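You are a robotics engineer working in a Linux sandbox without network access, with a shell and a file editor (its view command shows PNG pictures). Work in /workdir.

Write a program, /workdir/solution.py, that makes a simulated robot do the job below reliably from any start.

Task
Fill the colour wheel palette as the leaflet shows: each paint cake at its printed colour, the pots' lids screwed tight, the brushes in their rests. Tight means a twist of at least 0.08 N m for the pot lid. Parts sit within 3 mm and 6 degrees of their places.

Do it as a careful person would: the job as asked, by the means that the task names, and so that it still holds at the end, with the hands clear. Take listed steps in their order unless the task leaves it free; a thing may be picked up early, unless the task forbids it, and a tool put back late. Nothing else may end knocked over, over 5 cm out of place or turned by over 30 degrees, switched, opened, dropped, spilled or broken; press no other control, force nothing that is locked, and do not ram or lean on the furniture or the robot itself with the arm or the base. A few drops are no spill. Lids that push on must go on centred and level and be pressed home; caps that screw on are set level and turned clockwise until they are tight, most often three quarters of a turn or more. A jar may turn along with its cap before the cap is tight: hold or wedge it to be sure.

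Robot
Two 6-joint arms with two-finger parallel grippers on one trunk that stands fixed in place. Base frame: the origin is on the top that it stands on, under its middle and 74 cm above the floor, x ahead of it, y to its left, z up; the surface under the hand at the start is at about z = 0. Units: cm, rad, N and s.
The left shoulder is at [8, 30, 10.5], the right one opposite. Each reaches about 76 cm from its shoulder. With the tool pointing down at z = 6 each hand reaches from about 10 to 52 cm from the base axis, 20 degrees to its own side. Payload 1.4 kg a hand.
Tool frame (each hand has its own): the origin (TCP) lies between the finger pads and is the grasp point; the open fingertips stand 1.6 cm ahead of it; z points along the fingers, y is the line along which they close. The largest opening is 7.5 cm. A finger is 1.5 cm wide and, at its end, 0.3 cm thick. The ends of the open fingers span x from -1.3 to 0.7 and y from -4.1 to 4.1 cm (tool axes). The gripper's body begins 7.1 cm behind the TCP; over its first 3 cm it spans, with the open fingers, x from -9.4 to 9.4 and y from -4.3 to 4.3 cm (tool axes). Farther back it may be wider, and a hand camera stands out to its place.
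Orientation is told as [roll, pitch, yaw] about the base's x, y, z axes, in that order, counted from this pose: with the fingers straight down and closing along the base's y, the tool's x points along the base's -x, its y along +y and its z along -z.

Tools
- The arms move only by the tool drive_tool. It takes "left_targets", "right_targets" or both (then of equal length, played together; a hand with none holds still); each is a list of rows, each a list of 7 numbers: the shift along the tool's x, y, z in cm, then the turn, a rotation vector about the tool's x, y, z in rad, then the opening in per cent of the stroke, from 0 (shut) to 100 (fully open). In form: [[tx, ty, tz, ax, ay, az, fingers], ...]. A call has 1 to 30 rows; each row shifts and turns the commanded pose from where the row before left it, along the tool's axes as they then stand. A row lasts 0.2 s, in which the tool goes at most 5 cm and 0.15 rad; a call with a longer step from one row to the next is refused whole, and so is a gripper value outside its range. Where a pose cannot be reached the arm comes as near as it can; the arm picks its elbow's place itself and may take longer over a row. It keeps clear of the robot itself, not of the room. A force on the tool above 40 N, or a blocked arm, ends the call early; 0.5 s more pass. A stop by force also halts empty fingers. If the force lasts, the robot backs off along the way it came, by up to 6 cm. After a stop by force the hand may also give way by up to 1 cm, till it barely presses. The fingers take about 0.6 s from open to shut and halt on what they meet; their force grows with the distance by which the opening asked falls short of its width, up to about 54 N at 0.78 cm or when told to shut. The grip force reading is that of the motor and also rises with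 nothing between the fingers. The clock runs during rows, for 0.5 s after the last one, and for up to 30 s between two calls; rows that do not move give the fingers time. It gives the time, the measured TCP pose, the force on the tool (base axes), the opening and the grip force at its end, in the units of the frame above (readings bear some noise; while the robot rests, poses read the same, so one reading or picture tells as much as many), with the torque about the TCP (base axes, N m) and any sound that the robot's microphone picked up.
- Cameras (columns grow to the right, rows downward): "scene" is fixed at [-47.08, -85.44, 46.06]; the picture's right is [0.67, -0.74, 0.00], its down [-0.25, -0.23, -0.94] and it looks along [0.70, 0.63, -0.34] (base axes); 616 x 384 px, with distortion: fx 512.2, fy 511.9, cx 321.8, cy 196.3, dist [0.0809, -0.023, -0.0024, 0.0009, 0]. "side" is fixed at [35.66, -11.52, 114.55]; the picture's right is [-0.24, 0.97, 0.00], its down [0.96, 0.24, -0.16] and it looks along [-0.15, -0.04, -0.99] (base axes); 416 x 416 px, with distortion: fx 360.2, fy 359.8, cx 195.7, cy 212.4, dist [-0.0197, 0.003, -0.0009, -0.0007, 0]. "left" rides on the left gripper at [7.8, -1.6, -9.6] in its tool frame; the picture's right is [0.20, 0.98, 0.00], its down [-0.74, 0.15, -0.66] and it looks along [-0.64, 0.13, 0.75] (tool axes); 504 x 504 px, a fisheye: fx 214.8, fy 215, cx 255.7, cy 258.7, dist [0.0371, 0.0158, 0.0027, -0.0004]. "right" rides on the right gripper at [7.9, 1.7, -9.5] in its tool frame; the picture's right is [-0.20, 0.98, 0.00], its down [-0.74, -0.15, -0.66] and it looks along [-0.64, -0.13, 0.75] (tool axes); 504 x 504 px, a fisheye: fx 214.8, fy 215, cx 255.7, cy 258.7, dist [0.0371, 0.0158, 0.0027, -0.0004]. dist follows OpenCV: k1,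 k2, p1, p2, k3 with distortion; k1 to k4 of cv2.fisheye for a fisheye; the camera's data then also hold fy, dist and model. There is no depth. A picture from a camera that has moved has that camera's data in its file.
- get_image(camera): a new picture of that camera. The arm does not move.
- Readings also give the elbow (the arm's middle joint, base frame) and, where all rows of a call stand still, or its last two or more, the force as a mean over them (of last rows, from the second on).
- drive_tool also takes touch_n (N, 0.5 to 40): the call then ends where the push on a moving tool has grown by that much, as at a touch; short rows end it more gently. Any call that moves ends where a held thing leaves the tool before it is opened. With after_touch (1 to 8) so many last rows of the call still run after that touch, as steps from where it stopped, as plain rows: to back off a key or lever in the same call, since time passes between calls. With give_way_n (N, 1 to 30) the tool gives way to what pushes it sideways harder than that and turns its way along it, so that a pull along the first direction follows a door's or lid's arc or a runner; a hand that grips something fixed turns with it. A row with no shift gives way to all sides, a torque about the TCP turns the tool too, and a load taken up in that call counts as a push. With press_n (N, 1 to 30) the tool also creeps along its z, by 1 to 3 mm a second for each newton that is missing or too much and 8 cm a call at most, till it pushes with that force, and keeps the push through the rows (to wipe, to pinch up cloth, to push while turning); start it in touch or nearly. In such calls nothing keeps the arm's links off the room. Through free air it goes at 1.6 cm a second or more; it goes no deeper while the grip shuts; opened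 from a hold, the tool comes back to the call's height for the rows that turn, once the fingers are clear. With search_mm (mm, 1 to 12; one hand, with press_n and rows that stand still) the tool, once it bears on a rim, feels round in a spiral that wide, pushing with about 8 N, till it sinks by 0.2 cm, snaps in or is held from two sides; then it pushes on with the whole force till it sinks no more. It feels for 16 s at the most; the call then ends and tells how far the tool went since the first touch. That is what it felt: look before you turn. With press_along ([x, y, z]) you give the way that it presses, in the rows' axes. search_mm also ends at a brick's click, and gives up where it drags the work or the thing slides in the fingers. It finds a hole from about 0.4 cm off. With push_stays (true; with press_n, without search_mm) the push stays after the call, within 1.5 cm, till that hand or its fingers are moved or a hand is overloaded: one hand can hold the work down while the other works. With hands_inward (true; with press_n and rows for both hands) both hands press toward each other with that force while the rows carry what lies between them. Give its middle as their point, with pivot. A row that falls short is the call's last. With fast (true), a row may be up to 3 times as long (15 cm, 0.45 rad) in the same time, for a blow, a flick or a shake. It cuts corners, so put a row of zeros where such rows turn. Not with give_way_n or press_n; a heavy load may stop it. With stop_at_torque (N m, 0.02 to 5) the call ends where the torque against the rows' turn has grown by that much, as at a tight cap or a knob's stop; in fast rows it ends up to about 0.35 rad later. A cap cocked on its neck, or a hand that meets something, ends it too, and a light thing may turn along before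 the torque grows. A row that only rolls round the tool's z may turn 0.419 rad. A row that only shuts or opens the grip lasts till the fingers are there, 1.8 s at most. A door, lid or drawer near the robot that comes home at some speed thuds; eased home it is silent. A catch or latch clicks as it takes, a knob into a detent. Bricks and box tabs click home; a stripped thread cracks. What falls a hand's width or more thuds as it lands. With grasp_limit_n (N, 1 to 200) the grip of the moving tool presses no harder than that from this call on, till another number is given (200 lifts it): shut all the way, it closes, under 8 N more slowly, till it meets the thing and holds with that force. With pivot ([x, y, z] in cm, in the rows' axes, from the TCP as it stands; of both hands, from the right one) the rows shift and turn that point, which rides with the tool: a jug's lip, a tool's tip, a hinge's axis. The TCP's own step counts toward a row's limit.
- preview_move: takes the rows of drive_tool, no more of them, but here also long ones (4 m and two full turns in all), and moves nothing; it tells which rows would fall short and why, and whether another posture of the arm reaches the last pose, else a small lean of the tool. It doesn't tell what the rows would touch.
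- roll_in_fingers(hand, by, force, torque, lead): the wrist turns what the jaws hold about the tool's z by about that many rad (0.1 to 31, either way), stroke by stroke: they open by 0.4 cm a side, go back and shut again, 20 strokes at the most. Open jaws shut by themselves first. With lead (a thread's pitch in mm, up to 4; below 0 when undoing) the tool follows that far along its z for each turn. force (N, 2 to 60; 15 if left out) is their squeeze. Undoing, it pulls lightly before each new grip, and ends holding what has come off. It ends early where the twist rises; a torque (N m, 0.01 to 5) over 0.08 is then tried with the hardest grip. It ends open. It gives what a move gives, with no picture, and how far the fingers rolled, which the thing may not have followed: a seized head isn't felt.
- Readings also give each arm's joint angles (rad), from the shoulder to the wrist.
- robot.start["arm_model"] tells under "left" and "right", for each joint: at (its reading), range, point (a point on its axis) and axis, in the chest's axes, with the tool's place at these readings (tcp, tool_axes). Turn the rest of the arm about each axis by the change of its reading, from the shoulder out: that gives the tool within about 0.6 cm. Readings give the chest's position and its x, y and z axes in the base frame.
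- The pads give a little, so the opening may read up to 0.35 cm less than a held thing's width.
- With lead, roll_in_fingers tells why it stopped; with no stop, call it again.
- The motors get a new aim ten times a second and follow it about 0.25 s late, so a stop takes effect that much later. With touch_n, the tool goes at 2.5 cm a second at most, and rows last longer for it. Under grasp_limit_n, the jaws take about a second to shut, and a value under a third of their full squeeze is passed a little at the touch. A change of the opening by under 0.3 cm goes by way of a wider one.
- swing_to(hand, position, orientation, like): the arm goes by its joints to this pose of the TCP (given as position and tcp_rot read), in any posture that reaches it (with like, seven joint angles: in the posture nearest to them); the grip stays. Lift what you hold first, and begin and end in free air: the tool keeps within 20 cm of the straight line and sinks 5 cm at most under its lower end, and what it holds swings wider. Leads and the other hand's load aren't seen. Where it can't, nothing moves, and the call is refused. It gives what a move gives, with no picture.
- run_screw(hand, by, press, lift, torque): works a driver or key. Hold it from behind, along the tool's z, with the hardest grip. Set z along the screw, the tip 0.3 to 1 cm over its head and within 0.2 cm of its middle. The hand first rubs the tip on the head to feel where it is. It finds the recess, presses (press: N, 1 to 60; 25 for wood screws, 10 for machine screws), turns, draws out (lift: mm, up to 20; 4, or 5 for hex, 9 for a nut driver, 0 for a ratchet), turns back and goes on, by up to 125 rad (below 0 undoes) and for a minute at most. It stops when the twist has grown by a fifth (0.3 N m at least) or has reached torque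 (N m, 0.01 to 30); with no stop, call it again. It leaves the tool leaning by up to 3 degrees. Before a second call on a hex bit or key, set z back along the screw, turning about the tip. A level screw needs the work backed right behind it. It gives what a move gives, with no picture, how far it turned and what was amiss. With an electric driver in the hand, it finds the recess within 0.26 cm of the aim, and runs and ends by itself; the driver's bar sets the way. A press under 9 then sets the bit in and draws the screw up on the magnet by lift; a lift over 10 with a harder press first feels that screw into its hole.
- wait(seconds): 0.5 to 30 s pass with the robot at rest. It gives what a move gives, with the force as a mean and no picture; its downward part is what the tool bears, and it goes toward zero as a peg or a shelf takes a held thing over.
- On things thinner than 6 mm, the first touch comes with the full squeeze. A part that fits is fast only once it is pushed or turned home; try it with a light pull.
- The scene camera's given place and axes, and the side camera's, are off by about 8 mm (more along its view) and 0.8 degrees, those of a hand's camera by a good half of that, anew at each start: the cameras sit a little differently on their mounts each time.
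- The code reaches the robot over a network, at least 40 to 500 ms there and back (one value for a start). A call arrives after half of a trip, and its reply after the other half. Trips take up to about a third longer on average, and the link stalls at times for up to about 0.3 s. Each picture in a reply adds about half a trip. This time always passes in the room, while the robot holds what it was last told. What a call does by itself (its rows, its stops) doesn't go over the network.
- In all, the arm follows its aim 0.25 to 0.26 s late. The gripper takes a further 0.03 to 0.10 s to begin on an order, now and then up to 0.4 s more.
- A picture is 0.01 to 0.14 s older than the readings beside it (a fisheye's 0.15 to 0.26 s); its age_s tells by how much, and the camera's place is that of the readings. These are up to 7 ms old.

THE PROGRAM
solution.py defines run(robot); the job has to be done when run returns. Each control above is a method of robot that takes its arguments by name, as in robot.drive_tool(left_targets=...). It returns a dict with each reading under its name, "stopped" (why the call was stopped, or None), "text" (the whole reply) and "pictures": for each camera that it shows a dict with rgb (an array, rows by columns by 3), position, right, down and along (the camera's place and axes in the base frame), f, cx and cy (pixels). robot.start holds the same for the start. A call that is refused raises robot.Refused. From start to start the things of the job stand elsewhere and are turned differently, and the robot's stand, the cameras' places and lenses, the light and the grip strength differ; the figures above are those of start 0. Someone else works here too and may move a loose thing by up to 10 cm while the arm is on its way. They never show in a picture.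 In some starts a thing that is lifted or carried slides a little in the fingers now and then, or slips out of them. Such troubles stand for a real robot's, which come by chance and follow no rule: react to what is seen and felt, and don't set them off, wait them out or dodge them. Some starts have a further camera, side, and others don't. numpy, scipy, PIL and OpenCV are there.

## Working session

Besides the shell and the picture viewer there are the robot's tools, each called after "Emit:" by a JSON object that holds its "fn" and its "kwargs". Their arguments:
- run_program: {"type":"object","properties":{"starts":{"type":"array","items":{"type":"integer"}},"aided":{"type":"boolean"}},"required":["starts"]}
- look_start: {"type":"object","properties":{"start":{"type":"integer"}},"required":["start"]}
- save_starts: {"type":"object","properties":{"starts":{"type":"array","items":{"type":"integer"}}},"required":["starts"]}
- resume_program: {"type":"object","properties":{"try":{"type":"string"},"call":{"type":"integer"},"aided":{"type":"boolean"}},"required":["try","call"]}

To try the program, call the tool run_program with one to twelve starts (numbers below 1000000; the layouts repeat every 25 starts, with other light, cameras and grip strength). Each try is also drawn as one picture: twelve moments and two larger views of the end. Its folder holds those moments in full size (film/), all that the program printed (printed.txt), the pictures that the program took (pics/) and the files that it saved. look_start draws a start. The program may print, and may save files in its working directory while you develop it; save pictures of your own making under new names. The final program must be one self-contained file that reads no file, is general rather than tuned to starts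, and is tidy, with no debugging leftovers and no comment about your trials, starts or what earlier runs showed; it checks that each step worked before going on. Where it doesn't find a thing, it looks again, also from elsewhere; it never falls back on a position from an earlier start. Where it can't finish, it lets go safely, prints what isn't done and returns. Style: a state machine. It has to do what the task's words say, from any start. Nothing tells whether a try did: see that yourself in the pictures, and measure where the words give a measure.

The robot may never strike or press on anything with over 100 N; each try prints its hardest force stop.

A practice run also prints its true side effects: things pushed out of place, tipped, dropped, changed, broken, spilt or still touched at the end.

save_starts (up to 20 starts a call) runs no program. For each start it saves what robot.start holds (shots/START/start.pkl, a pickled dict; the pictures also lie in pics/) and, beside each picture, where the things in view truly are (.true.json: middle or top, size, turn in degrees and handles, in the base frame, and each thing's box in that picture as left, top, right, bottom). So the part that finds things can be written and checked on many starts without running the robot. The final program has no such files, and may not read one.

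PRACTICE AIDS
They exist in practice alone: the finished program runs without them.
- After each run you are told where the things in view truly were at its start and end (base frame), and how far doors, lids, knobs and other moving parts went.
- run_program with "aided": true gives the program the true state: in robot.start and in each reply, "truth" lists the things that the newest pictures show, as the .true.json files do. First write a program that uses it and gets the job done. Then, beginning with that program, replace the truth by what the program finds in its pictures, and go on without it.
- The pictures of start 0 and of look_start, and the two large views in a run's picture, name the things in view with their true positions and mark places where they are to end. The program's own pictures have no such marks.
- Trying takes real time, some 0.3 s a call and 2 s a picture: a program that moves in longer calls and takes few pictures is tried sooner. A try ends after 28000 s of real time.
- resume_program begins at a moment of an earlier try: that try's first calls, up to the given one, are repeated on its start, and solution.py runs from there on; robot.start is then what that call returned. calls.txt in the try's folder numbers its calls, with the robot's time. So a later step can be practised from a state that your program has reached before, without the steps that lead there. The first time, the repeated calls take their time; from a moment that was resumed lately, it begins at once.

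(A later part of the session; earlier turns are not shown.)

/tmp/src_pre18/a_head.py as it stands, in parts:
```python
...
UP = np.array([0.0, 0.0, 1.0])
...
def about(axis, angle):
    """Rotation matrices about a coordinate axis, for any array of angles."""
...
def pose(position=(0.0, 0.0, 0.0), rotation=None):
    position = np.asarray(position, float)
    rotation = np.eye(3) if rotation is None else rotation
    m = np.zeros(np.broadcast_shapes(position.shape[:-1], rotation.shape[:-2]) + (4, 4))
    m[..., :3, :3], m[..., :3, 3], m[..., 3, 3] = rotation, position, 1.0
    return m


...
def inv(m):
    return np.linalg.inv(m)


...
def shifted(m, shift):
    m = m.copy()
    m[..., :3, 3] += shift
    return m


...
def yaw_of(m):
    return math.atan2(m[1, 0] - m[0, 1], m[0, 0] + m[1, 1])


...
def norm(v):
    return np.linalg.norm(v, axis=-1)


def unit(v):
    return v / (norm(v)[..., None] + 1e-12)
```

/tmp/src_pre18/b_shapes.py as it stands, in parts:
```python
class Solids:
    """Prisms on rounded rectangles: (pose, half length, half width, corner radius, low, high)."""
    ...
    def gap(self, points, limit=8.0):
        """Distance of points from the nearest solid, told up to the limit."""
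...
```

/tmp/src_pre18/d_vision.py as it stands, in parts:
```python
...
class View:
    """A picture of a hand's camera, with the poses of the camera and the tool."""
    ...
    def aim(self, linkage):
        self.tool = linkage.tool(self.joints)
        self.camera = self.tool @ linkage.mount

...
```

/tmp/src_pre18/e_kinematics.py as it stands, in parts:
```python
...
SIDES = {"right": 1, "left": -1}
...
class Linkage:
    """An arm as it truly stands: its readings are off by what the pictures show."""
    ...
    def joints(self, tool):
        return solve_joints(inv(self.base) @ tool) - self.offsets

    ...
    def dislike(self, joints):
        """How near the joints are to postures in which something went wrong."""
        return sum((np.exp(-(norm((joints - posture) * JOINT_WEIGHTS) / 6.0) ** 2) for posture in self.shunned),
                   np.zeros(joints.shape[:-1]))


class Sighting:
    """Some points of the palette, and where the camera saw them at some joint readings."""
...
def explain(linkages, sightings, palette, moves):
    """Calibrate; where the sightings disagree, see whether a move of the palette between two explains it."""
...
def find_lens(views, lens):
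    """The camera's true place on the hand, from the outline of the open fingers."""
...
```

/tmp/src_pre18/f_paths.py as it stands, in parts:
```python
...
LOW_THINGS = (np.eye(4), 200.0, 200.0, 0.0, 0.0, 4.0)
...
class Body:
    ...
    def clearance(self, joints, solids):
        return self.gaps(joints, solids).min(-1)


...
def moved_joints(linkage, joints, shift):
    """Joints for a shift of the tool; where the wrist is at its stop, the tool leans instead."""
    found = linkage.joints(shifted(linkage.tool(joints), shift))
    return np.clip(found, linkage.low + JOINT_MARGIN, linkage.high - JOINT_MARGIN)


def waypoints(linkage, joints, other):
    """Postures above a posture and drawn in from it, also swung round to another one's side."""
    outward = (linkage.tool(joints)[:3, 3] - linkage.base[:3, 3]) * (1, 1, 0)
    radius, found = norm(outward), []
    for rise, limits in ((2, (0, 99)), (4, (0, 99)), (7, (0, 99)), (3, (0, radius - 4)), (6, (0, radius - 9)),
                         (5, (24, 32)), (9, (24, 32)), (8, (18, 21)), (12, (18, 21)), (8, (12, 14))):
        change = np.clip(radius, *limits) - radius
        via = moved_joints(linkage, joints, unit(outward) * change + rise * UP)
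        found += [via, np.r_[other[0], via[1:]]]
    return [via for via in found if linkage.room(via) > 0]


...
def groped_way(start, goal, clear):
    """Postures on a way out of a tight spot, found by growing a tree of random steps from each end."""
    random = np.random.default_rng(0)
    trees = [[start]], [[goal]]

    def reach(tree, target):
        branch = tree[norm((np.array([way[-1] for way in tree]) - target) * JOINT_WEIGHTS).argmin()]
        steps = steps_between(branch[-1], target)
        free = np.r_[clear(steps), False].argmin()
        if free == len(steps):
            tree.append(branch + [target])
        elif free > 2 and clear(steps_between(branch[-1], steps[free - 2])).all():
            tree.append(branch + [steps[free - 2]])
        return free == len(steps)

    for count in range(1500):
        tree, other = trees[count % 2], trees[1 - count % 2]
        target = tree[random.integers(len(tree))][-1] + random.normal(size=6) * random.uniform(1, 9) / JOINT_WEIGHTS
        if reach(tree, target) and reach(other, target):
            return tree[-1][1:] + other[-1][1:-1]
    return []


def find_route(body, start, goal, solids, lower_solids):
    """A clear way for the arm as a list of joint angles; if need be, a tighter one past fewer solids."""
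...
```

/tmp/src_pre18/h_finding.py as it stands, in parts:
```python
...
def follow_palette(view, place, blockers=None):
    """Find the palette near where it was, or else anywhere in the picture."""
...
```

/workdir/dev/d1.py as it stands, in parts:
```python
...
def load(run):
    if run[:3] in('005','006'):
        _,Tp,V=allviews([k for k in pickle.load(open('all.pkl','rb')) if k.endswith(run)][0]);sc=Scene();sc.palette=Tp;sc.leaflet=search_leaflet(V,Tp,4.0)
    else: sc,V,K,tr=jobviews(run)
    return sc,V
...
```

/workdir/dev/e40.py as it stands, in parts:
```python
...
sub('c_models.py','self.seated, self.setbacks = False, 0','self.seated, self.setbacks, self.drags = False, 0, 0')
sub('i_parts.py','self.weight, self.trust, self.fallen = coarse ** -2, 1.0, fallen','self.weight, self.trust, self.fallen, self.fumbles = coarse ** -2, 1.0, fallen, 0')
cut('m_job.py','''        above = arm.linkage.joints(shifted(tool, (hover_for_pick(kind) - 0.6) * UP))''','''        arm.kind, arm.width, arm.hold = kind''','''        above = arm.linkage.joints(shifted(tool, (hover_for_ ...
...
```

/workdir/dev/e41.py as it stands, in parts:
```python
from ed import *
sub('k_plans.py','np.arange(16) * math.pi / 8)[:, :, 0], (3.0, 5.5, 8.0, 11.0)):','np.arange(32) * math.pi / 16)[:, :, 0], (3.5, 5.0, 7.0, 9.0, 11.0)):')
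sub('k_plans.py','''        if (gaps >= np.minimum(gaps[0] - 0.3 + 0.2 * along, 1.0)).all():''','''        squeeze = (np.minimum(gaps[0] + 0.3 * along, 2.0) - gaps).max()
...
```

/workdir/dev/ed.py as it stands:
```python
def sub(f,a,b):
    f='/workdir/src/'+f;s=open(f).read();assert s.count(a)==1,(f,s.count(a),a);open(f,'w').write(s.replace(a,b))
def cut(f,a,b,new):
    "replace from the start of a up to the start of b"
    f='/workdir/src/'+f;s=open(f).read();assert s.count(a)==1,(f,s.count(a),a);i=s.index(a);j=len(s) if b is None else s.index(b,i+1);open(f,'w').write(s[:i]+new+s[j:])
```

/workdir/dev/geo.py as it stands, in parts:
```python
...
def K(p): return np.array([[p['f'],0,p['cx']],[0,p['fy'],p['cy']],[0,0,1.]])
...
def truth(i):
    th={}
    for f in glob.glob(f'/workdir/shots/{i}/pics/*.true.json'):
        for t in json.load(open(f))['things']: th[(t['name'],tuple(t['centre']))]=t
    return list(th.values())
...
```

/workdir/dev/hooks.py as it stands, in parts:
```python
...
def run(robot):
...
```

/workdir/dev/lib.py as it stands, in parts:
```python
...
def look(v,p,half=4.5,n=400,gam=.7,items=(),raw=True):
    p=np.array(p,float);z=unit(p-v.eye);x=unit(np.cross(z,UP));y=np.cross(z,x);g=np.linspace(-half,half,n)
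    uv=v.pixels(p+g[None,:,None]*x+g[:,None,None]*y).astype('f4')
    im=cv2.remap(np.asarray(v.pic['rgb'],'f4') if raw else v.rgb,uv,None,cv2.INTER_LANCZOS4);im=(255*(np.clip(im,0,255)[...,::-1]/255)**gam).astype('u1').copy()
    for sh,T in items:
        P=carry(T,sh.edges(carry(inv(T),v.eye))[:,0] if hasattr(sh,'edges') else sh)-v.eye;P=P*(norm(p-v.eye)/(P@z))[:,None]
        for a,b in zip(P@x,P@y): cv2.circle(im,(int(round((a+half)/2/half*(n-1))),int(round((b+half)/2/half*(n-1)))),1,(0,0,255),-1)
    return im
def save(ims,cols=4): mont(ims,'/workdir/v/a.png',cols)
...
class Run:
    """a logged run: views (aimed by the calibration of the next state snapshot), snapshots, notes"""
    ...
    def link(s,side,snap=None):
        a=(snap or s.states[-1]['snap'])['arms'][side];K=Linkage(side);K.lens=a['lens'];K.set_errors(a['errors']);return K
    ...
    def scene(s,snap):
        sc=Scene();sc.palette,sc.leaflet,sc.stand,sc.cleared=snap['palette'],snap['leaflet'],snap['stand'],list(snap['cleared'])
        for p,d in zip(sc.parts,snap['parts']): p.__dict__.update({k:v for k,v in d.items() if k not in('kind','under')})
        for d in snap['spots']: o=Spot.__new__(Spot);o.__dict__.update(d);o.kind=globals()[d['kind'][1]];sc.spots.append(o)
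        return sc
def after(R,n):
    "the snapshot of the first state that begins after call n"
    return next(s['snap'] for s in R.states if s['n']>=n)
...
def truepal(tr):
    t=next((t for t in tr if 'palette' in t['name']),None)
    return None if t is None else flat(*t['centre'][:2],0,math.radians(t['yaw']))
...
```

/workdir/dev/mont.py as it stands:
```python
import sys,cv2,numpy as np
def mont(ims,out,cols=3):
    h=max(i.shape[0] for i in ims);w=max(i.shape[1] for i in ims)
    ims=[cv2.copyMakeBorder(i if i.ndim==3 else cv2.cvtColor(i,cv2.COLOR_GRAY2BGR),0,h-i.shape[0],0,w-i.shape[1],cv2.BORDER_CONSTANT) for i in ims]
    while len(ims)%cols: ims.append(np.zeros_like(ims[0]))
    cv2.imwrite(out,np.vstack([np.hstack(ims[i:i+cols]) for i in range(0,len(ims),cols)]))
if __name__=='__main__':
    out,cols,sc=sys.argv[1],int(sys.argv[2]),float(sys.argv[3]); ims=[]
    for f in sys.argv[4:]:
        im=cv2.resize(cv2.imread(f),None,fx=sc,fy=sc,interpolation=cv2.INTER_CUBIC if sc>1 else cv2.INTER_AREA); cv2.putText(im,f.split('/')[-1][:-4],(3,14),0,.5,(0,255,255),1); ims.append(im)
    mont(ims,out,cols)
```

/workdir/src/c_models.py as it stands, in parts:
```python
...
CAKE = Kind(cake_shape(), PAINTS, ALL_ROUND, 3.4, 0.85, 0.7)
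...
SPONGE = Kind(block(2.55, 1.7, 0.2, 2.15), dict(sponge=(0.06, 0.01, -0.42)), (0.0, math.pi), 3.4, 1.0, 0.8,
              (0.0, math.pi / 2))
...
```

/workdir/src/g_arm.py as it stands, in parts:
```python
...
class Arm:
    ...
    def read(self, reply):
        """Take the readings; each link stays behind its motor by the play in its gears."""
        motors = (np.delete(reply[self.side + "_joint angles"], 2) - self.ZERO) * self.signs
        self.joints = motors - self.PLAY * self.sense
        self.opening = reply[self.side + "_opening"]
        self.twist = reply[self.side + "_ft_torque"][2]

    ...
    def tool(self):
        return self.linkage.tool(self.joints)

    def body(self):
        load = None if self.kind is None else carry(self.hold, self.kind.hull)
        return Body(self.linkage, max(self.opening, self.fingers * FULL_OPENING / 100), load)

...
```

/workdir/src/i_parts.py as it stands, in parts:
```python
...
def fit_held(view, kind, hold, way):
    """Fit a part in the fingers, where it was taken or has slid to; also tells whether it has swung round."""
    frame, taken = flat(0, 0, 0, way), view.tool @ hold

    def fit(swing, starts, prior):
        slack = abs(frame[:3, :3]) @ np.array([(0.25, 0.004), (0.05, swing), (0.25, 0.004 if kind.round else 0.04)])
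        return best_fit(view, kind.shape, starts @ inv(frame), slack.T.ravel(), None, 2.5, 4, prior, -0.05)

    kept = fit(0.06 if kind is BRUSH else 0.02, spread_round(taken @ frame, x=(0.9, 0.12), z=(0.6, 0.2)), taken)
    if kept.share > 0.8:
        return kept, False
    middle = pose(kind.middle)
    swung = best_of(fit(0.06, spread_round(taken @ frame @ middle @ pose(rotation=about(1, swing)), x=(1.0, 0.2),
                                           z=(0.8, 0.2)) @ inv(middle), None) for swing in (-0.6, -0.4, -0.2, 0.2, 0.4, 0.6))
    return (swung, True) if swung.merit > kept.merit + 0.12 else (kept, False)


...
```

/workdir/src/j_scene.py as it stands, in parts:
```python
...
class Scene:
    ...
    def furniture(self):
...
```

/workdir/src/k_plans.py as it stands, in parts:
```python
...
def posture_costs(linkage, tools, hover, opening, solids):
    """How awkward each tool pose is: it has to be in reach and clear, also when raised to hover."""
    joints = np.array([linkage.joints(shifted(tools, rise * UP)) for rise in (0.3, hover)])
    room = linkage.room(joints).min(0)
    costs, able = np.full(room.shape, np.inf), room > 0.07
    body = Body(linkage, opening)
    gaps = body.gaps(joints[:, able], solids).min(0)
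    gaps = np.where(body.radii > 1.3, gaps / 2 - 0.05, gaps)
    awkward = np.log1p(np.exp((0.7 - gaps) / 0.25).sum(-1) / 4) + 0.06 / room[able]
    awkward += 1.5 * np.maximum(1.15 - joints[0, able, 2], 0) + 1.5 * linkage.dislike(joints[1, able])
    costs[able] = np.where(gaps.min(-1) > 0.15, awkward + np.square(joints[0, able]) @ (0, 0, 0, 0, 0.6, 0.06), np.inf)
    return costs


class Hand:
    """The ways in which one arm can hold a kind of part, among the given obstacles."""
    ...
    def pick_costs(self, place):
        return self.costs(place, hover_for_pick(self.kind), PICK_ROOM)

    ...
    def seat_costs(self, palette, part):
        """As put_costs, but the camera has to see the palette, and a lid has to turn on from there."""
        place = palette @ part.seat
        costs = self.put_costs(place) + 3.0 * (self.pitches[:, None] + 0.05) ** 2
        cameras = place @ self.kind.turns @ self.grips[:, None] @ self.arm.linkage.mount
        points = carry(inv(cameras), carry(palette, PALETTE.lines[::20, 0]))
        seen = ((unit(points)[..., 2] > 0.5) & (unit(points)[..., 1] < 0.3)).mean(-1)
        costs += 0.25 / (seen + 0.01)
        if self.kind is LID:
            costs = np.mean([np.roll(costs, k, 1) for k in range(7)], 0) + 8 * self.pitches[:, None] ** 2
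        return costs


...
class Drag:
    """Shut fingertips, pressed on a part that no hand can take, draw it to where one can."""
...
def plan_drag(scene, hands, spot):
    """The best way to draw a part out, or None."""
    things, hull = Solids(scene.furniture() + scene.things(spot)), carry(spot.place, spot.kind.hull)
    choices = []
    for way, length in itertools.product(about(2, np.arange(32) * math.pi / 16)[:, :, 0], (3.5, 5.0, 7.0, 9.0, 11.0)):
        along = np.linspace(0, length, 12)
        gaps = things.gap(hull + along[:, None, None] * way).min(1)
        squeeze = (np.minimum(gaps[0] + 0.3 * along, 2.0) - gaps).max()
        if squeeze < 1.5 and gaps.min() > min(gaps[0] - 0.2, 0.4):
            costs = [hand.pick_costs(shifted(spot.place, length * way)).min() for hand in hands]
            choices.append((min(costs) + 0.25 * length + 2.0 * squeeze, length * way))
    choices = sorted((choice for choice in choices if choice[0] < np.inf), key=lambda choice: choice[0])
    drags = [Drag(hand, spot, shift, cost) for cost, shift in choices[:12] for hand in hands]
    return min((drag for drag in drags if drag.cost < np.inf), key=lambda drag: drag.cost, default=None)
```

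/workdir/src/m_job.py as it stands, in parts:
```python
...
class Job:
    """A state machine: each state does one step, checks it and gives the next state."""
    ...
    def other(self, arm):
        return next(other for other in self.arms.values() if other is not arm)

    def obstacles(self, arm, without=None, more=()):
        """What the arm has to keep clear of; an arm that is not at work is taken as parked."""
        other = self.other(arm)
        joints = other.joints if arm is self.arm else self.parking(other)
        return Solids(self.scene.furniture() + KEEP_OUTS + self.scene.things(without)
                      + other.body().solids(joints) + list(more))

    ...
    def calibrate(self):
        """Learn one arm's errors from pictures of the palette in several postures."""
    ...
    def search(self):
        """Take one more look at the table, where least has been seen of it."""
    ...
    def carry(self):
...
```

```bash
cd /workdir/dev; cat > t44.py <<'E'
import glob,re,collections
S=collections.defaultdict(list)
for f in sorted(glob.glob('/workdir/runs/01[78]_*/trace.txt')):
    p=None
    for l in open(f):
        m=re.search(r'plan (\w+) \w+ final (\w+) cost \S+ pitch (-?\d+)',l)
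        if m: p=int(m[3]);name=m[1];ins=al=0
        elif p is None: continue
        elif ' insert ' in l: ins+=1
        elif '   load' in l: al+=1
        elif ' release ' in l or ('set_down' in l and al>2): S[p,name if name in('brush','lid','pot','sponge','dish') else 'cake'].append((ins,al,' release ' in l));p=None
for k in sorted(S,key=lambda k:k[::-1]):
    v=S[k];print(k,len(v),'first',sum(i==1 and ok for i,a,ok in v),'fail',sum(not ok for i,a,ok in v),'looks %.1f'%(sum(a for i,a,ok in v)/len(v)),end=' | ')
E
python t44.py; echo; grep -n "lid" ../runs/018_start136/trace.txt | head -5; awk '/carry lid/{c++} c==1' ../runs/018_start136/trace.txt | grep -v load| head -24 | cut -c1-170
```

```text
(-10, 'brush') 7 first 7 fail 0 looks 3.3 | (0, 'brush') 1 first 1 fail 0 looks 2.0 | (10, 'brush') 5 first 5 fail 0 looks 2.6 | (20, 'brush') 2 first 2 fail 0 looks 2.5 | (-30, 'cake') 1 first 1 fail 0 looks 2.0 | (-20, 'cake') 4 first 1 fail 3 looks 19.2 | (-10, 'cake') 12 first 12 fail 0 looks 3.2 | (10, 'cake') 63 first 63 fail 0 looks 2.8 | (20, 'cake') 27 first 26 fail 1 looks 3.2 | (30, 'cake') 10 first 10 fail 0 looks 3.1 | (38, 'cake') 3 first 2 fail 0 looks 6.7 | (45, 'cake') 1 first 1 fail 0 looks 2.0 | (-10, 'dish') 1 first 1 fail 0 looks 4.0 | (10, 'dish') 2 first 2 fail 0 looks 3.5 | (20, 'dish') 3 first 3 fail 0 looks 3.7 | (30, 'dish') 2 first 2 fail 0 looks 3.0 | (0, 'lid') 6 first 4 fail 1 looks 7.0 | (10, 'lid') 9 first 8 fail 1 looks 3.2 | (20, 'lid') 1 first 1 fail 0 looks 16.0 | (0, 'pot') 2 first 2 fail 0 looks 5.5 | (10, 'pot') 18 first 18 fail 0 looks 3.5 | (20, 'pot') 1 first 1 fail 0 looks 3.0 | (30, 'pot') 1 first 1 fail 0 looks 3.0 | (-20, 'sponge') 2 first 2 fail 0 looks 2.0 | (-10, 'sponge') 2 first 2 fail 0 looks 2.0 | (10, 'sponge') 2 first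 2 fail 0 looks 3.0 | (20, 'sponge') 1 first 1 fail 0 looks 3.0 | (30, 'sponge') 1 first 1 fail 0 looks 2.0 | 
116:180 326    plan lid right final True cost 6.3 pitch 20 [ 57.769 -24.803   0.75 ]
117:180 326 reach lid right
118:183 330 grasp lid right
121:187 338 carry lid right
122:189 344 align lid right
187 338 carry lid right
189 344 align lid right
190 344    palette [-0.047 -0.109  0.085  0.004  0.001  0.001] [0.046 0.211 1.688 0.013 0.025 0.001]
193 348    settle [0.017 0.224 0.389] -> [-0.189  0.182 -0.346  0.001  0.035  0.105] 3
194 348    palette [-0.066  0.022  0.127  0.008  0.003 -0.003] [-0.068  0.138  0.86   0.     0.031  0.108]
198 354    settle [-0.337 -0.015 -0.223] -> [-0.243  0.001 -0.036 -0.013  0.007  0.13 ] 3
199 354    palette [ 0.059 -0.028  0.146  0.007  0.004 -0.001] [-0.221  0.049  1.301 -0.012 -0.003  0.131]
203 360    settle [-0.202  0.088 -0.122] -> [-0.229  0.185 -0.085 -0.009  0.002  0.137] 3
204 360    palette [-0.097 -0.048  0.12   0.005  0.005  0.002] [-0.212  0.065  1.277 -0.011  0.004  0.135]
208 366    settle [-0.276 -0.004 -0.323] -> [-0.21   0.042  0.104 -0.007  0.003  0.076] 3
209 366    palette [ 0.021  0.078  0.167  0.006  0.005 -0.003] [-0.245  0.095  1.368 -0.007  0.007  0.079]
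213 372    settle [-0.348  0.077  0.058] -> [-0.24   0.096  0.208 -0.006  0.009  0.091] 3
214 372    palette [ 0.035 -0.029  0.105  0.005  0.004  0.004] [-0.193  0.081  1.549 -0.004  0.008  0.087]
218 378    settle [ 0.285 -0.155  0.568] -> [ 0.298 -0.216  0.624 -0.015 -0.019  0.023] 3
219 378    palette [-0.01  -0.046  0.149  0.006  0.005  0.001] [ 0.365 -0.239  1.875 -0.016 -0.016  0.022]
223 384    settle [ 0.345 -0.195  0.559] -> [ 0.333 -0.204  0.529 -0.019 -0.024  0.016] 3
224 384    palette [ 0.017 -0.025  0.137  0.004  0.005 -0.   ] [ 0.339 -0.195  1.887 -0.018 -0.026  0.017]
228 390    settle [ 0.239 -0.083  0.598] -> [ 0.417  0.012  0.552 -0.023 -0.027  0.12 ] 3
228 390    !! Setback('it does not come to rest over its place')
228 390 recover lid right
229 392 rethink lid right
```

```bash
cd /workdir/dev; cat > t45.py <<'E'
from lib import *
R=Run('018_start136')
for d in R.notes:
    if 189<=d['n']<=224: 
        r=R.calls[d['n']][2];print(d['n'],'q',d['q'],'dq',((d['q']-d['q0'])*1000).round().astype(int),'aim-q',((d['aim']-d['q'])*1000).round().astype(int),r['right_wrist_force'])
E
python t45.py | head -24
```

```text
189 q [ 0.356  0.965  0.546  1.387 -0.206 -0.546] dq [ 263   75 -335  315 -177 -498] aim-q [ 9  3 15 -4 -2 11] [-8.2, -3.4, -1.8]
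191 q [ 0.356  0.991  0.518  1.397 -0.208 -0.592] dq [  0  26 -28  10  -2 -46] aim-q [  6   4  21   0  -6 -18] [0.8, -0.4, 3.0]
192 q [ 0.356  0.969  0.536  1.388 -0.186 -0.521] dq [  0 -21  18  -9  22  71] aim-q [  6 -15 -25  19   7   8] [8.3, 1.1, 1.8]
193 q [ 0.356  0.962  0.579  1.381 -0.22  -0.653] dq [   0   -7   42   -7  -34 -132] aim-q [  6 -10 -19  17 -13 -12] [6.5, 2.2, 1.3]
195 q [ 0.349  0.901  0.688  1.301 -0.204 -0.554] dq [ -7 -61 109 -80  16  99] aim-q [ -7 -38  15 -28   6  19] [8.8, 2.4, 2.5]
196 q [ 0.351  0.904  0.681  1.307 -0.211 -0.598] dq [  2   3  -6   6  -7 -44] aim-q [ -5 -22 -13 -12 -27 -16] [0.5, 0.3, -1.7]
197 q [ 0.349  0.906  0.67   1.317 -0.218 -0.619] dq [ -2   2 -11  10  -7 -21] aim-q [ -1 -21  -9 -16 -20 -10] [-4.2, -2.0, -2.7]
198 q [ 0.349  0.904  0.674  1.322 -0.232 -0.68 ] dq [  0  -2   4   5 -14 -61] aim-q [ -3 -17 -11 -11 -26 -15] [0.1, 0.2, -0.5]
200 q [ 0.352  0.918  0.654  1.32  -0.202 -0.549] dq [  3  13 -20  -2  30 131] aim-q [ 11  15  -9 -24   9  17] [-8.0, -3.1, -1.8]
201 q [ 0.352  0.916  0.654  1.329 -0.218 -0.629] dq [  0  -2   0   9 -16 -80] aim-q [  6   7  -6 -17 -23 -17] [-4.0, -1.4, -2.9]
202 q [ 0.352  0.915  0.66   1.336 -0.232 -0.699] dq [  0  -1   6   7 -14 -70] aim-q [  6   6 -12 -15 -24 -20] [0.6, 0.0, -0.3]
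203 q [ 0.352  0.913  0.661  1.333 -0.232 -0.683] dq [ 0 -2  1 -3  0 16] aim-q [  6   7  -7 -27 -14   8] [2.3, 0.9, 2.4]
205 q [ 0.352  0.901  0.696  1.293 -0.202 -0.553] dq [  0 -11  34 -40  30 130] aim-q [ 12 -25 -16 -11   7  20] [6.4, 1.7, 0.1]
206 q [ 0.352  0.906  0.684  1.3   -0.202 -0.549] dq [  0   5 -11   7   0   4] aim-q [  7 -23 -11 -15 -30   3] [-3.7, -1.6, -2.3]
207 q [ 0.352  0.906  0.677  1.305 -0.202 -0.549] dq [ 0  0 -7  5  0  0] aim-q [  7 -18 -14 -13 -31   7] [-3.2, -2.3, -3.1]
208 q [ 0.352  0.908  0.665  1.322 -0.22  -0.624] dq [  0   2 -12  17 -18 -75] aim-q [  7 -20   5 -25 -30 -16] [-5.4, -2.0, -3.2]
210 q [ 0.352  0.906  0.67   1.312 -0.2   -0.542] dq [  0  -2   4 -10  20  82] aim-q [  7 -30   9 -32   2  13] [-0.3, -1.4, -1.0]
211 q [ 0.352  0.904  0.672  1.322 -0.225 -0.662] dq [   0   -2    2   10  -25 -120] aim-q [  7 -16   0 -21 -36 -23] [4.2, 1.3, 0.1]
212 q [ 0.352  0.918  0.661  1.324 -0.223 -0.638] dq [  0  13 -11   2   2  24] aim-q [  7   7  13 -37 -21  24] [-7.9, -3.4, -0.9]
213 q [ 0.352  0.923  0.632  1.345 -0.223 -0.635] dq [  0   5 -28  21   0   3] aim-q [  7   0   5 -34 -32   5] [-8.8, -3.2, -3.1]
215 q [ 0.352  0.913  0.642  1.308 -0.209 -0.544] dq [  0  -9   9 -37  14  91] aim-q [  7 -38  43 -36  10  14] [7.6, 3.0, 2.5]
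216 q [ 0.352  0.902  0.66   1.296 -0.211 -0.558] dq [  0 -11  18 -12  -2 -14] aim-q [  7  -9   9  -3   1 -13] [7.1, 2.4, 4.8]
217 q [ 0.352  0.904  0.658  1.298 -0.212 -0.563] dq [ 0  2 -2  2 -1 -5] aim-q [  7 -22  31 -17   0 -18] [2.4, 1.5, 0.7]
218 q [ 0.352  0.902  0.661  1.296 -0.212 -0.57 ] dq [ 0 -2  3 -2  0 -7] aim-q [  7 -18  28 -13  -1 -15] [7.3, 2.0, 3.7]
```

```bash
cd /workdir/dev; cat >> lib.py <<'E'
def rejob(R,n):
    "a Job as it stood at the first state that begins at or after call n"
    import p1
    sn=after(R,n);job=Job(p1.R);job.scene=R.scene(sn)
    for s in job.scene.spots: s.__dict__.setdefault('fumbles',0)
    for s,a in job.arms.items():
        d=sn['arms'][s];a.linkage=R.link(s,sn);a.__dict__.update({k:v for k,v in d.items() if k not in('lens','errors','kind')});a.kind=d['kind'] and globals()[d['kind'][1]]
    job.arm=job.arms[sn['arm']];return job
E
cat > t46.py <<'E'
from lib import *
R=Run('018_start127');job=rejob(R,315);sc=job.scene
spot=[s for s in sc.spots if s.kind is SPONGE][0]
print(spot.middle,sc.leaflet is None,carry(inv(sc.leaflet),spot.middle),sc.stand is None)
for s in sc.spots:
    if norm(s.middle-spot.middle)<25: print(s.middle,[k for k in s.kind.colours][0])
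things=Solids(sc.furniture()+sc.things(spot))
h=Hand(job.arms['right'],SPONGE,job.obstacles(job.arms['right'],spot));print(h.arm.linkage.base[:3,3],h.arm.linkage.barred)
for L in (5,7,9,11,14):
  print(L,[round(h.pick_costs(shifted(spot.place,L*np.array([-math.cos(a),math.sin(a),0]))).min(),1) for a in np.radians([-45,-33,-22,0,22,45])],[round(things.gap(carry(spot.place,SPONGE.hull)+L*np.array([-math.cos(a),math.sin(a),0])).min(),1) for a in np.radians([-45,-33,-22,0,22,45])])
print(Drag(h,spot,np.array([-7.5,-5,0]),0).cost)
for n in (58,69,70):
    j=rejob(R,n);print(n,j.arm.joints,j.arm.tool[:3,3])
E
python t46.py | sed 's/np.float64//g'
```

```text
[ 80.144 -37.276   1.075] False [36.09  -1.687  1.075] False
[ 69.178 -28.153   1.5  ] brush
[ 60.312 -39.664   0.75 ] lid
[ 80.144 -37.276   1.075] sponge
[ 66.934 -30.764   1.5  ] brush
[  5.926 -30.089  -0.162] []
5 [(inf), (inf), (inf), (inf), (inf), (inf)] [(2.8), (1.8), (1.1), (0.2), (0.2), (0.2)]
7 [(inf), (inf), (inf), (inf), (inf), (inf)] [(2.5), (1.1), (0.2), (0.2), (0.2), (0.2)]
9 [(inf), (inf), (inf), (3.0), (inf), (inf)] [(3.2), (2.0), (0.9), (0.2), (0.0), (0.0)]
11 [(inf), (3.2), (2.4), (inf), (inf), (inf)] [(4.7), (3.6), (2.3), (0.0), (0.0), (0.0)]
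14 [(inf), (2.4), (inf), (2.1), (3.5), (inf)] [(7.4), (5.8), (3.7), (0.7), (0.0), (-0.3)]
1.6040735516509415
58 [-0.32   0.546  1.381  0.626 -0.052  1.561] [ 59.402 -41.306  11.118]
69 [ 2.32   0.185  1.988  0.884  0.346 -1.928] [-11.284   1.329   5.465]
70 [ 2.32   0.173  1.967  0.922  0.348 -1.928] [-11.18    1.25    6.308]
```

```bash
cd /workdir/dev; cat > t46.py <<'E'
from lib import *
R=Run('018_start127');job=rejob(R,315);sc=job.scene
spot=[s for s in sc.spots if s.kind is SPONGE][0]
hands=[Hand(a,SPONGE,job.obstacles(a,spot)) for a in job.arms.values()]
print(plan_drag(sc,hands,spot))
things=Solids(sc.furniture()+sc.things(spot));hull=carry(spot.place,SPONGE.hull)
for k in range(12,22):
    way=about(2,k*math.pi/16)[:,0];print(k,way,things.gap(hull+np.linspace(0,13,14)[:,None,None]*way).min(1).round(1),[round(hands[0].pick_costs(shifted(spot.place,L*way)).min(),1) for L in (9,11,13)],hands[0].arm.side)
print(sc.stand[:2,3],yaw_of(sc.stand),yaw_of(spot.place))
E
python t46.py | sed 's/np.float64//g'
```

```text
None
12 [-0.707  0.707  0.   ] [ 3.5  2.6  1.7  0.8  0.2  0.2  0.2  0.2  0.   0.   0.   0.   0.  -0.2] [(inf), (inf), (inf)] right
13 [-0.831  0.556  0.   ] [3.5 2.6 1.6 0.7 0.2 0.2 0.3 0.  0.  0.  0.  0.  0.  0. ] [(inf), (inf), (4.3)] right
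14 [-0.924  0.383  0.   ] [3.5 2.5 1.6 0.6 0.2 0.2 0.2 0.2 0.  0.  0.  0.  0.  0. ] [(inf), (inf), (inf)] right
15 [-0.981  0.195  0.   ] [3.5 2.6 1.7 0.8 0.2 0.2 0.2 0.2 0.  0.  0.  0.  0.  0. ] [(inf), (inf), (inf)] right
16 [-1.  0.  0.] [3.5 2.7 1.7 0.9 0.2 0.2 0.2 0.2 0.2 0.2 0.  0.  0.  0.2] [(3.0), (inf), (3.8)] right
17 [-0.981 -0.195  0.   ] [3.5 2.7 1.9 1.2 0.6 0.6 0.2 0.2 0.2 0.2 0.4 1.1 1.8 2.4] [(inf), (3.3), (2.3)] right
18 [-0.924 -0.383  0.   ] [3.5 2.9 2.2 1.7 1.3 1.1 0.5 0.2 0.4 1.  1.7 2.3 3.1 3.9] [(inf), (2.4), (inf)] right
19 [-0.831 -0.556  0.   ] [3.5 3.  2.5 2.2 2.1 1.9 1.4 1.2 1.4 2.  2.8 3.6 4.5 5.3] [(inf), (inf), (2.5)] right
20 [-0.707 -0.707  0.   ] [3.5 3.2 2.9 2.8 2.8 2.8 2.5 2.5 2.8 3.2 3.9 4.7 5.6 6.5] [(inf), (inf), (inf)] right
21 [-0.556 -0.831  0.   ] [3.5 3.4 3.3 3.4 3.6 3.7 3.7 3.9 4.2 4.7 5.3 6.  6.8 7.7] [(inf), (inf), (inf)] right
[ 68.056 -29.459] -0.7968684373894758 1.1497312260991406
```

```bash
cd /workdir/dev; cat > e42.py <<'E'
from ed import *
sub('k_plans.py','(3.5, 5.0, 7.0, 9.0, 11.0)):','np.arange(3.5, 16, 1.5)):')
sub('k_plans.py','''            costs = np.mean([np.roll(costs, k, 1) for k in range(7)], 0) + 8 * self.pitches[:, None] ** 2
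''','''            costs = np.mean([np.roll(costs, k, 1) for k in (0, 0, 0, 1, 2, 3, 4, 5, 6)], 0) + 8 * self.pitches[:, None] ** 2
        if self.kind.round:
            costs += 25 * np.maximum(-self.pitches - 0.18, 0)[:, None]
''')
sub('k_plans.py','''    awkward += 1.5 * np.maximum(1.15 - joints[0, able, 2], 0) + 1.5 * linkage.dislike(joints[1, able])
''','''    awkward += np.interp(joints[0, able, 2], (0.3, 0.8, 1.15), (3.0, 0.5, 0.0)) + 1.5 * linkage.dislike(joints[1, able])
''')
sub('i_parts.py','''    return (swung, True) if swung.merit > kept.merit + 0.12 else (kept, False)''','''    return (swung, True) if swung.merit > kept.merit + 0.12 and swung.count > 1.15 * kept.count + 3 else (kept, False)''')
cut('f_paths.py','''    for rise, limits in ((2, (0, 99))''','''    return [via for via in found''','''    for rise, limits in ((2, (0, 99)), (4, (0, 99)), (7, (0, 99)), (3, (0, radius - 4)), (6, (0, radius - 9)),
                         (5, (24, 32)), (9, (24, 32)), (8, (18, 21)), (12, (18, 21)), (8, (12, 14)), (3, (15, 18))):
        change = np.clip(radius, *limits) - radius
        via = moved_joints(linkage, joints, unit(outward) * change + rise * UP)
        found += [np.r_[swing, via[1:]] for swing in (via[0], other[0], via[0] - 0.2, via[0] + 0.2)]
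''')
E
python e42.py; cat > t46.py <<'E'
from lib import *
R=Run('018_start127');job=rejob(R,315);sc=job.scene
spot=[s for s in sc.spots if s.kind is SPONGE][0]
hands=[Hand(a,SPONGE,job.obstacles(a,spot)) for a in job.arms.values()]
d=plan_drag(sc,hands,spot);print(d.cost,d.shift,d.tool[:3,2],d.arm.linkage.joints(d.tool))
for s in R.states:
    if s['name'] in('reach','carry') and s['n']<73:
        j=rejob(R,s['n']);sn=s['snap'];a=j.arm=j.arms['right'];mv=sn['move'];a.joints=sn['arms']['right']['joints'];a.kind=CAKE if s['name']=='carry' else None;a.hold=sn['arms']['right']['hold'];a.opening=sn['arms']['right']['opening'];a.fingers=0 if a.kind else 62;j.scene=R.scene(sn)
        T=shifted(mv['source']@mv['grip'],2.95*UP) if s['name']=='reach' else shifted(mv['goal']@mv['grip'],1.7*UP)
        q=a.linkage.joints(T);S=j.obstacles(a);t=time.time()
        try: r=len(find_route(a.body(),a.joints,q,Solids(S.items+[LOW_THINGS]*(a.kind is None)),S))
        except Setback: r=None
        print(s['n'],s['name'],a.joints,q,r,round(time.time()-t,1),a.body().clearance(np.array([a.joints,q]),S))
E
python t46.py | sed 's/np.float64//g'
```

```text
10.247890631369447 [-11.641  -7.778   0.   ] [ 0.887 -0.086 -0.454] [-0.179  1.305  0.571  0.202 -0.046  1.014]
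58 reach [-0.32   0.546  1.381  0.626 -0.052  1.561] [ 2.244  0.251  1.84   1.028  0.176 -1.76 ] None 16.5 [4.2   0.877]
59 reach [-0.32   0.546  1.307  0.701 -0.052  1.561] [ 2.317  0.173  2.     0.875  0.339 -1.875] 4 5.8 [4.2   0.826]
69 carry [ 2.32   0.185  1.988  0.884  0.346 -1.928] [ 0.805  0.23   1.964  1.198  0.275 -0.873] 5 5.9 [1.736 1.027]
70 carry [ 2.32   0.173  1.967  0.922  0.348 -1.928] [ 0.807  0.232  1.963  1.198  0.275 -0.871] 4 7.5 [1.491 1.   ]
71 carry [ 2.32   0.166  1.944  0.962  0.348 -1.929] [ 0.807  0.232  1.963  1.198  0.275 -0.871] 4 6.5 [1.328 1.   ]
72 carry [ 2.318  0.161  1.918  1.004  0.348 -1.929] [-0.171 -0.108  2.386  1.226 -0.106  0.345] 6 6.7 [1.156 1.9  ]
```

```bash
cd /workdir/dev; python - <<'E'
from ed import *
sub('f_paths.py','''    random = np.random.default_rng(0)
''','''    random = np.random.default_rng(int(1e6 * abs(start).sum()))
''')
E
ls ../runs/018_start125/pics | sed -n 1,14p | tr '\n' ' '; ls ../runs/018_start125; cat ../runs/018_start125/pics/0[5-9]*_right.json | head -c 700; echo; grep -h "dropped\|lies" ../runs/018_start1{25,28,34,44,47,48}/trace.txt | awk '/dropped/{printf "\n%s %s z%.0f",$1,$4,$NF} /lies/{printf " %s%s%s t%s",$4,$5,$6,$7}' | tr '\n' ';'; sed -n 81,142p ../src/e_kinematics.py | grep -n "def \|\"\"\""; sed -n 44,103p ../src/h_finding.py | sed -n 1,44p
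```

```text
000_left.json 000_left.png 000_right.json 000_right.png 000_scene.json 000_scene.png 000_side.json 000_side.png 005_right.json 005_right.png 008_right.json 008_right.png 012_right.json 012_right.png calls.txt
film
film.png
log.pkl
pics
printed.txt
solution.py
trace.txt
{"position": [20.39, -46.14, 22.52], "right": [0.9806, -0.1714, 0.0946], "down": [-0.1924, -0.7531, 0.6292], "along": [-0.0366, -0.6352, -0.7715], "f": 214.8, "cx": 255.7, "cy": 258.7, "fy": 215.0, "dist": [0.0371, 0.0158, 0.0027, -0.0004], "model": "fisheye", "age_s": 0.205}
;70 pink z10 [22.0,19.7,0.9] t180;95 red z12 [21.0,-41.3,0.9] t180;119 green z14 [14.1,-49.3,0.9] t0;143 purple z11 [21.5,17.5,2.7] t0;166 grey z11 [11.6,-4.9,0.9] t0;191 brown z10 [29.1,-16.6,2.8] t12;216 white z10 [41.4,-3.4,2.8] t0;255 dish z13 [49.0,5.3,1.0] t0;278 sponge z15;302 brush z10;324 pot z15 [31.4,-44.5,2.5] t0;345 lid z13;373 lid z14;80 pink z10 [27.0,-2.6,1.7] t39;103 green z16 [13.6,-58.0,0.9] t0;126 teal z8 [22.0,-47.4,0.9] t0;148 blue z7 [31.1,-12.9,2.1] t0;171 purple z9 [19.8,-3.1,0.9] t0;193 grey z7 [27.4,-9.1,2.1] t0;216 black z10 [45.0,-9.3,2.1] t0;238 dish z15 [44.3,3.7,1.0] t0;260 sponge z14;282 brush z11;303 pot z16 [30.5,-47.7,2.2] t90;329 lid z11;391 lid z14;87 pink z12 [42.7,8.1,0.9] t0;112 red z11 [32.8,-19.9,2.1] t0;136 yellow z7 [39.5,-12.2,2.1] t0;162 teal z11 [29.1,-30.8,2.6] t21;230 blue z10 [26.5,-8.3,3.0] t91;252 grey z9 [16.2,3.5,0.9] t180;274 black z11 [46.2,-3.7,0.9] t0;298 dish z13 [62.4,14.0,1.0] t0;321 sponge z12;346 brush z12;368 pot z18 [24.0,-43.6,2.5] t180;390 lid z12;77 pink z9 [33.9,-13.4,2.8] t0;100 yellow z8 [44.7,-9.9,2.8] t0;122 green z10 [51.0,-30.9,1.8] t91;144 teal z15 [17.0,-40.8,0.9] t0;166 purple z12 [19.4,-6.1,0.9] t0;188 brown z13 [12.7,-24.4,0.9] t180;213 black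 z7 [46.4,11.4,0.9] t0;238 dish z15 [25.0,19.8,1.0] t0;264 sponge z16;287 brush z10;308 pot z18 [27.2,-52.3,2.2] t90;329 lid z14;103 pink z10 [32.7,13.1,0.9] t0;128 orange z11 [37.4,-11.5,2.8] t0;155 yellow z7 [41.9,-14.2,2.1] t0;180 green z8 [39.5,-59.4,0.9] t0;203 teal z10 [18.7,-46.6,0.9] t0;227 purple z8 [19.9,22.2,0.9] t0;249 grey z9 [28.0,0.4,0.9] t0;271 dish z14 [39.8,30.3,1.0] t0;295 sponge z12;317 brush z11;339 pot z16 [24.7,-49.3,2.2] t90;360 lid z13;113 pink z12 [38.9,29.5,0.9] t180;137 yellow z9 [41.5,-0.1,2.8] t0;163 green z12 [21.0,-58.4,0.9] t0;187 blue z8 [32.9,1.4,2.1] t0;209 purple z11 [31.9,30.7,0.9] t0;232 grey z7 [29.3,5.1,2.1] t0;255 black z17 [44.7,23.2,0.9] t180;276 dish z10 [53.2,16.6,1.0] t0;299 sponge z15;323 brush z9;344 pot z14 [34.8,-55.6,2.5] t0;366 lid z132:    """Some points of the palette, and where the camera saw them at some joint readings."""
4:    def __init__(self, view, place):
13:    def misfit(self, linkage, place):
18:def calibrate(linkages, sightings, palette, moves):
19:    """Set the arms' errors so that all sightings agree; the palette was moved before those listed.
22:    """
26:    def misfit(values):
40:def explain(linkages, sightings, palette, moves):
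41:    """Calibrate; where the sightings disagree, see whether a move of the palette between two explains it."""
52:def find_lens(views, lens):
53:    """The camera's true place on the hand, from the outline of the open fingers."""
def grain(eye, points):
    """The cm of table that a pixel covers."""
    rays = points - eye
    far = norm(rays)
    return far / 215 / np.sqrt(np.maximum(-rays[..., 2] / far, 1e-3))


PALETTE_SLACK = [2.0, 2.0, 1.0, 0.06, 0.06, 0.08]


def is_palette(fit):
    return fit.share > 0.55 and fit.count > 60


def search_palette(view, blockers=None):
    """Find the palette anywhere in a picture, by the hues that go round its wheel; the camera may lean."""
    above = Overhead(view, BOARD_TOP)
    hue = above.rgb @ np.exp(2j * math.pi * np.arange(3) / 3) / (above.rgb.sum(-1) + 30) * above.shown
    offsets = above.offsets(4.6)
    score = above.match(hue, np.conj(offsets) / (abs(offsets) + 1e-6) * (abs(abs(offsets) - 3.85) < 0.7))
    for at in above.peaks(abs(score), 0.05, 4.0, 2):
        wheel, fits = flat(*above.points[at], -np.angle(score[at]) - 0.1), []
        for leans, depths in (({}, (0.0,)), (dict(roll=(0.08, 0.08), pitch=(0.08, 0.08)), (0.1, -0.1, 0.0, 0.2, -0.2))):
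            for depth in depths:
                middle = shifted(wheel, depth * (wheel[:3, 3] - view.eye))
                starts = spread_round(middle, x=(0.9, 0.45), y=(0.9, 0.45), yaw=(0.28, 0.04), **leans)
                fits.append(best_fit(view, PALETTE, starts @ flat(*-WHEEL, -BOARD_TOP), PALETTE_SLACK, blockers, 9.0))
                if is_palette(fits[-1]) and fits[-1].share > 0.7:
                    return fits[-1]
        if is_palette(best_of(fits)):
            return best_of(fits)
    return None


def follow_palette(view, place, blockers=None):
    """Find the palette near where it was, or else anywhere in the picture."""
    fit = fit_shape(view, PALETTE, place, PALETTE_SLACK, blockers, 6.0)
    if fit.share < 0.72:
        starts = spread_round(place, x=(2.4, 0.3), y=(2.4, 0.3), yaw=(0.06, 0.03))
        fit = best_of([fit, best_fit(view, PALETTE, starts, PALETTE_SLACK, blockers, 9.0)])
    stayed = norm(between(place, fit.place) * (1, 1, 1, 15, 15, 15)) < 0.6 and fit.share > 0.42 and fit.count > 45
    return fit if is_palette(fit) or stayed else search_palette(view, blockers)
```

```bash
cd /workdir/dev; cat > mkdrop.py <<'E'
from lib import *
from multiprocessing import Pool
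def one(run):
    d='/workdir/runs/'+run;i=int(run[-3:])%25;P0=truepal(geo.truth(i));K={s:Linkage(s) for s in SIDES};N={s:Linkage(s) for s in SIDES}
    fs={int(f.split('/')[-1].split('_')[0]):f for f in glob.glob(d+'/pics/*.png') if '/000_' not in f}
    st={s:geo.load(d+'/pics/000_%s.png'%s) for s in SIDES}
    def view(n):
        p=geo.load(fs[n]);s=fs[n].split('_')[-1][:-4];C=pose(p['position'],np.array([p['right'],p['down'],p['along']]).T)
        v=View(p,s,K[s],N[s].joints(C@inv(N[s].lens)),7.5);v.file=fs[n];return v
    T=[l.split() for l in open(d+'/trace.txt')];n0=next(int(t[0]) for t in T if t[2]=='take_stock')
    S=[];pal=P0;G={s:[] for s in SIDES}
    for n in sorted(fs):
        if n>n0: break
        v=view(n)
        if not np.isfinite(v.joints).all(): continue
        f=follow_palette(v,pal)
        if f: S.append(Sighting(v,f.place));_,pal=calibrate(K,S,pal,[]);G[v.side].append(v)
    for s in SIDES:
        for v in G[s]: v.aim(K[s])
        K[s].lens=find_lens(G[s],K[s].lens)
    _,pal=explain(K,S,pal,[]);out=[]
    for k,t in enumerate(T):
        if t[2]=='dropped':
            l=' '.join(t);at=np.array(re.search(r'\[(.*)\]',l)[1].split(),float);ns=[n for n in sorted(fs) if n>int(t[0])][:3];tr=None
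            if k+1<len(T) and T[k+1][2]=='lies': m=re.search(r'\[(.*)\] (\d+)',' '.join(T[k+1]));tr=(carry(pal@inv(P0),np.array(m[1].split(','),float)),int(m[2]))
            vs=[view(n) for n in ns];vs=[v for v in vs if np.isfinite(v.joints).all()]
            for v in vs: v.rgb=None
            out.append(dict(run=run[-3:],n=int(t[0]),name=t[3],at=at,truth=tr,palette=pal,views=[v.__dict__ for v in vs]))
    return out
runs=['018_start%d'%k for k in (125,128,134,144,147,148)]+['017_start%d'%k for k in (113,115,122,124)]
D=sum(Pool(2).map(one,runs,1),[]);pickle.dump(D,open('drops.pkl','wb'));print(len(D))
E
cat >> lib.py <<'E'
def dropviews(d):
    out=[]
    for x in d['views']:
        v=View.__new__(View);v.__dict__.update(x);v.pic=geo.load(v.file);v.rgb=cv2.GaussianBlur(np.asarray(v.pic['rgb'],'f4'),(0,0),.7);out.append(v)
    return out
E
time python mkdrop.py 2>&1 | tail -5
cat > t47.py <<'E'
from lib import *
D=pickle.load(open('drops.pkl','rb'));ims=[]
for k,d in enumerate(D):
    if d['name'] in('lid','sponge') or d['name'] in('dish','pot') and d['truth'] and d['truth'][1]>5:
        v=dropviews(d)[0];im=look(v,d['truth'][0] if d['truth'] else d['at'],5 if d['truth'] else 10,230);cv2.putText(im,'%d %s'%(k,d['name']),(5,18),0,.6,(0,255,255),2);ims.append(im)
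save(ims,8)
E
python t47.py
```

```text
116
real	0m22.944s
user	0m37.446s
sys	0m1.418s
```

View /workdir/v/a.png

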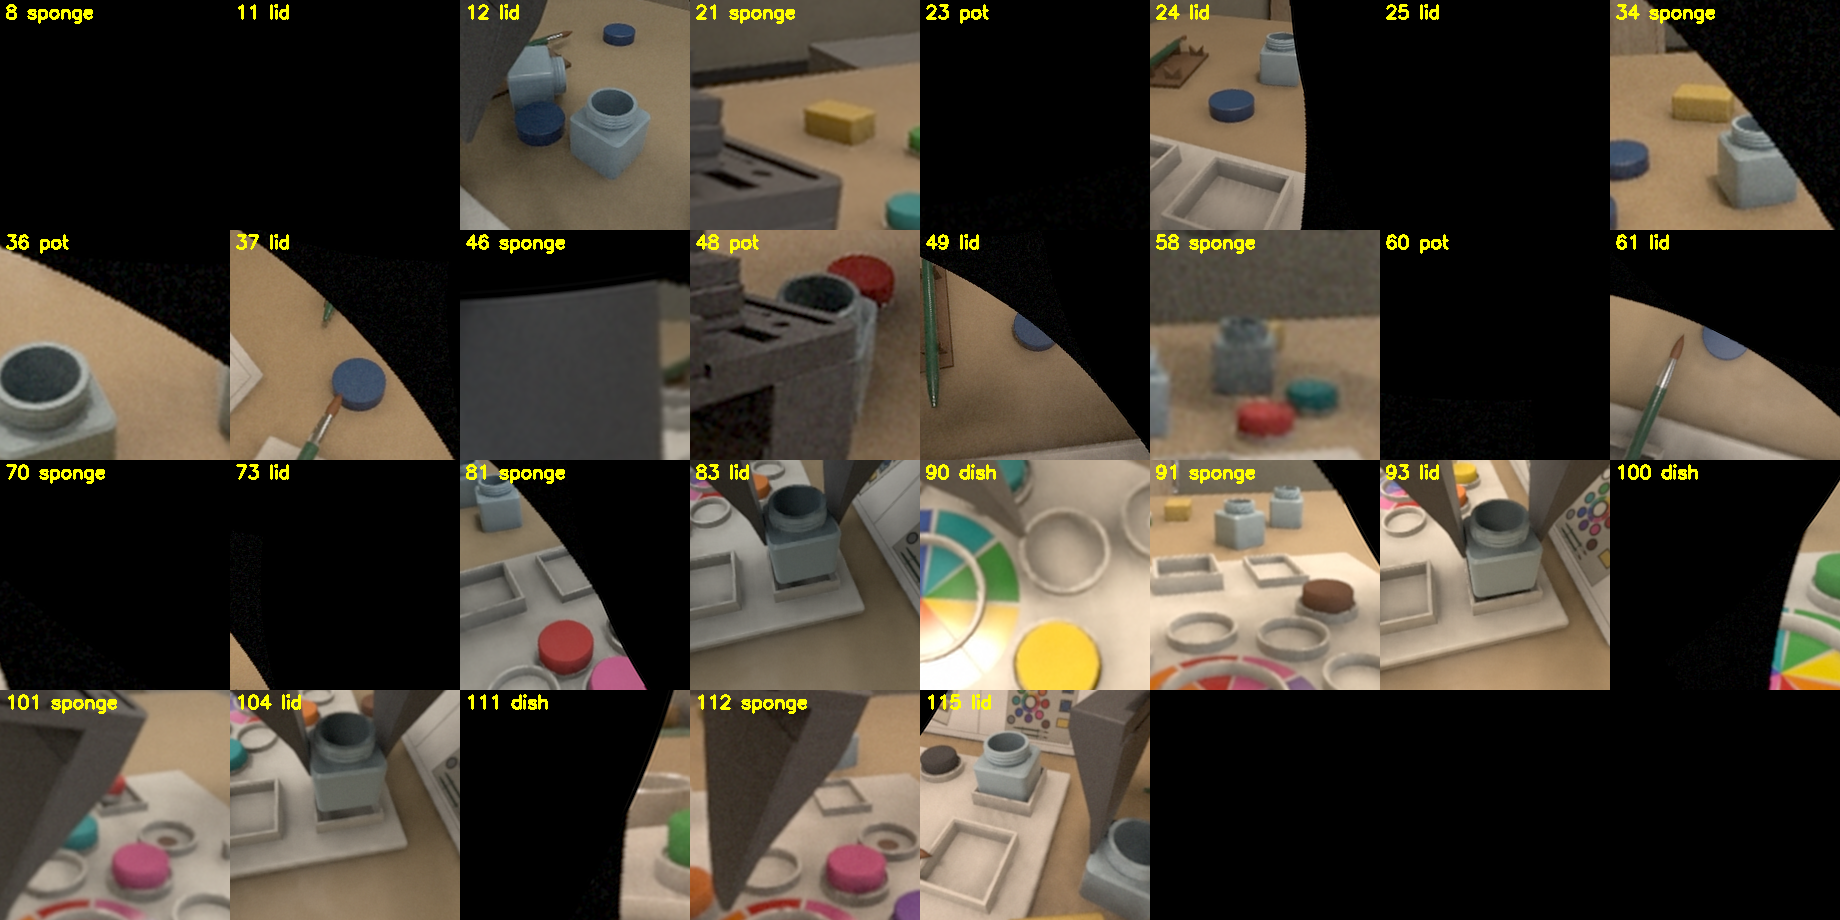

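```bash
cd /workdir/dev; python - <<'E'
s=open('mkdrop.py').read()
s=s.replace("""    st={s:geo""","""    fs=dict(zip([int(l.split()[0]) for l in open(d+'/calls.txt') if 'get_image' in l],[fs[k] for k in sorted(fs)]))
    st={s:geo""")
open('mkdrop.py','w').write(s)
E
python mkdrop.py; python t47.py
```

```text
116
```

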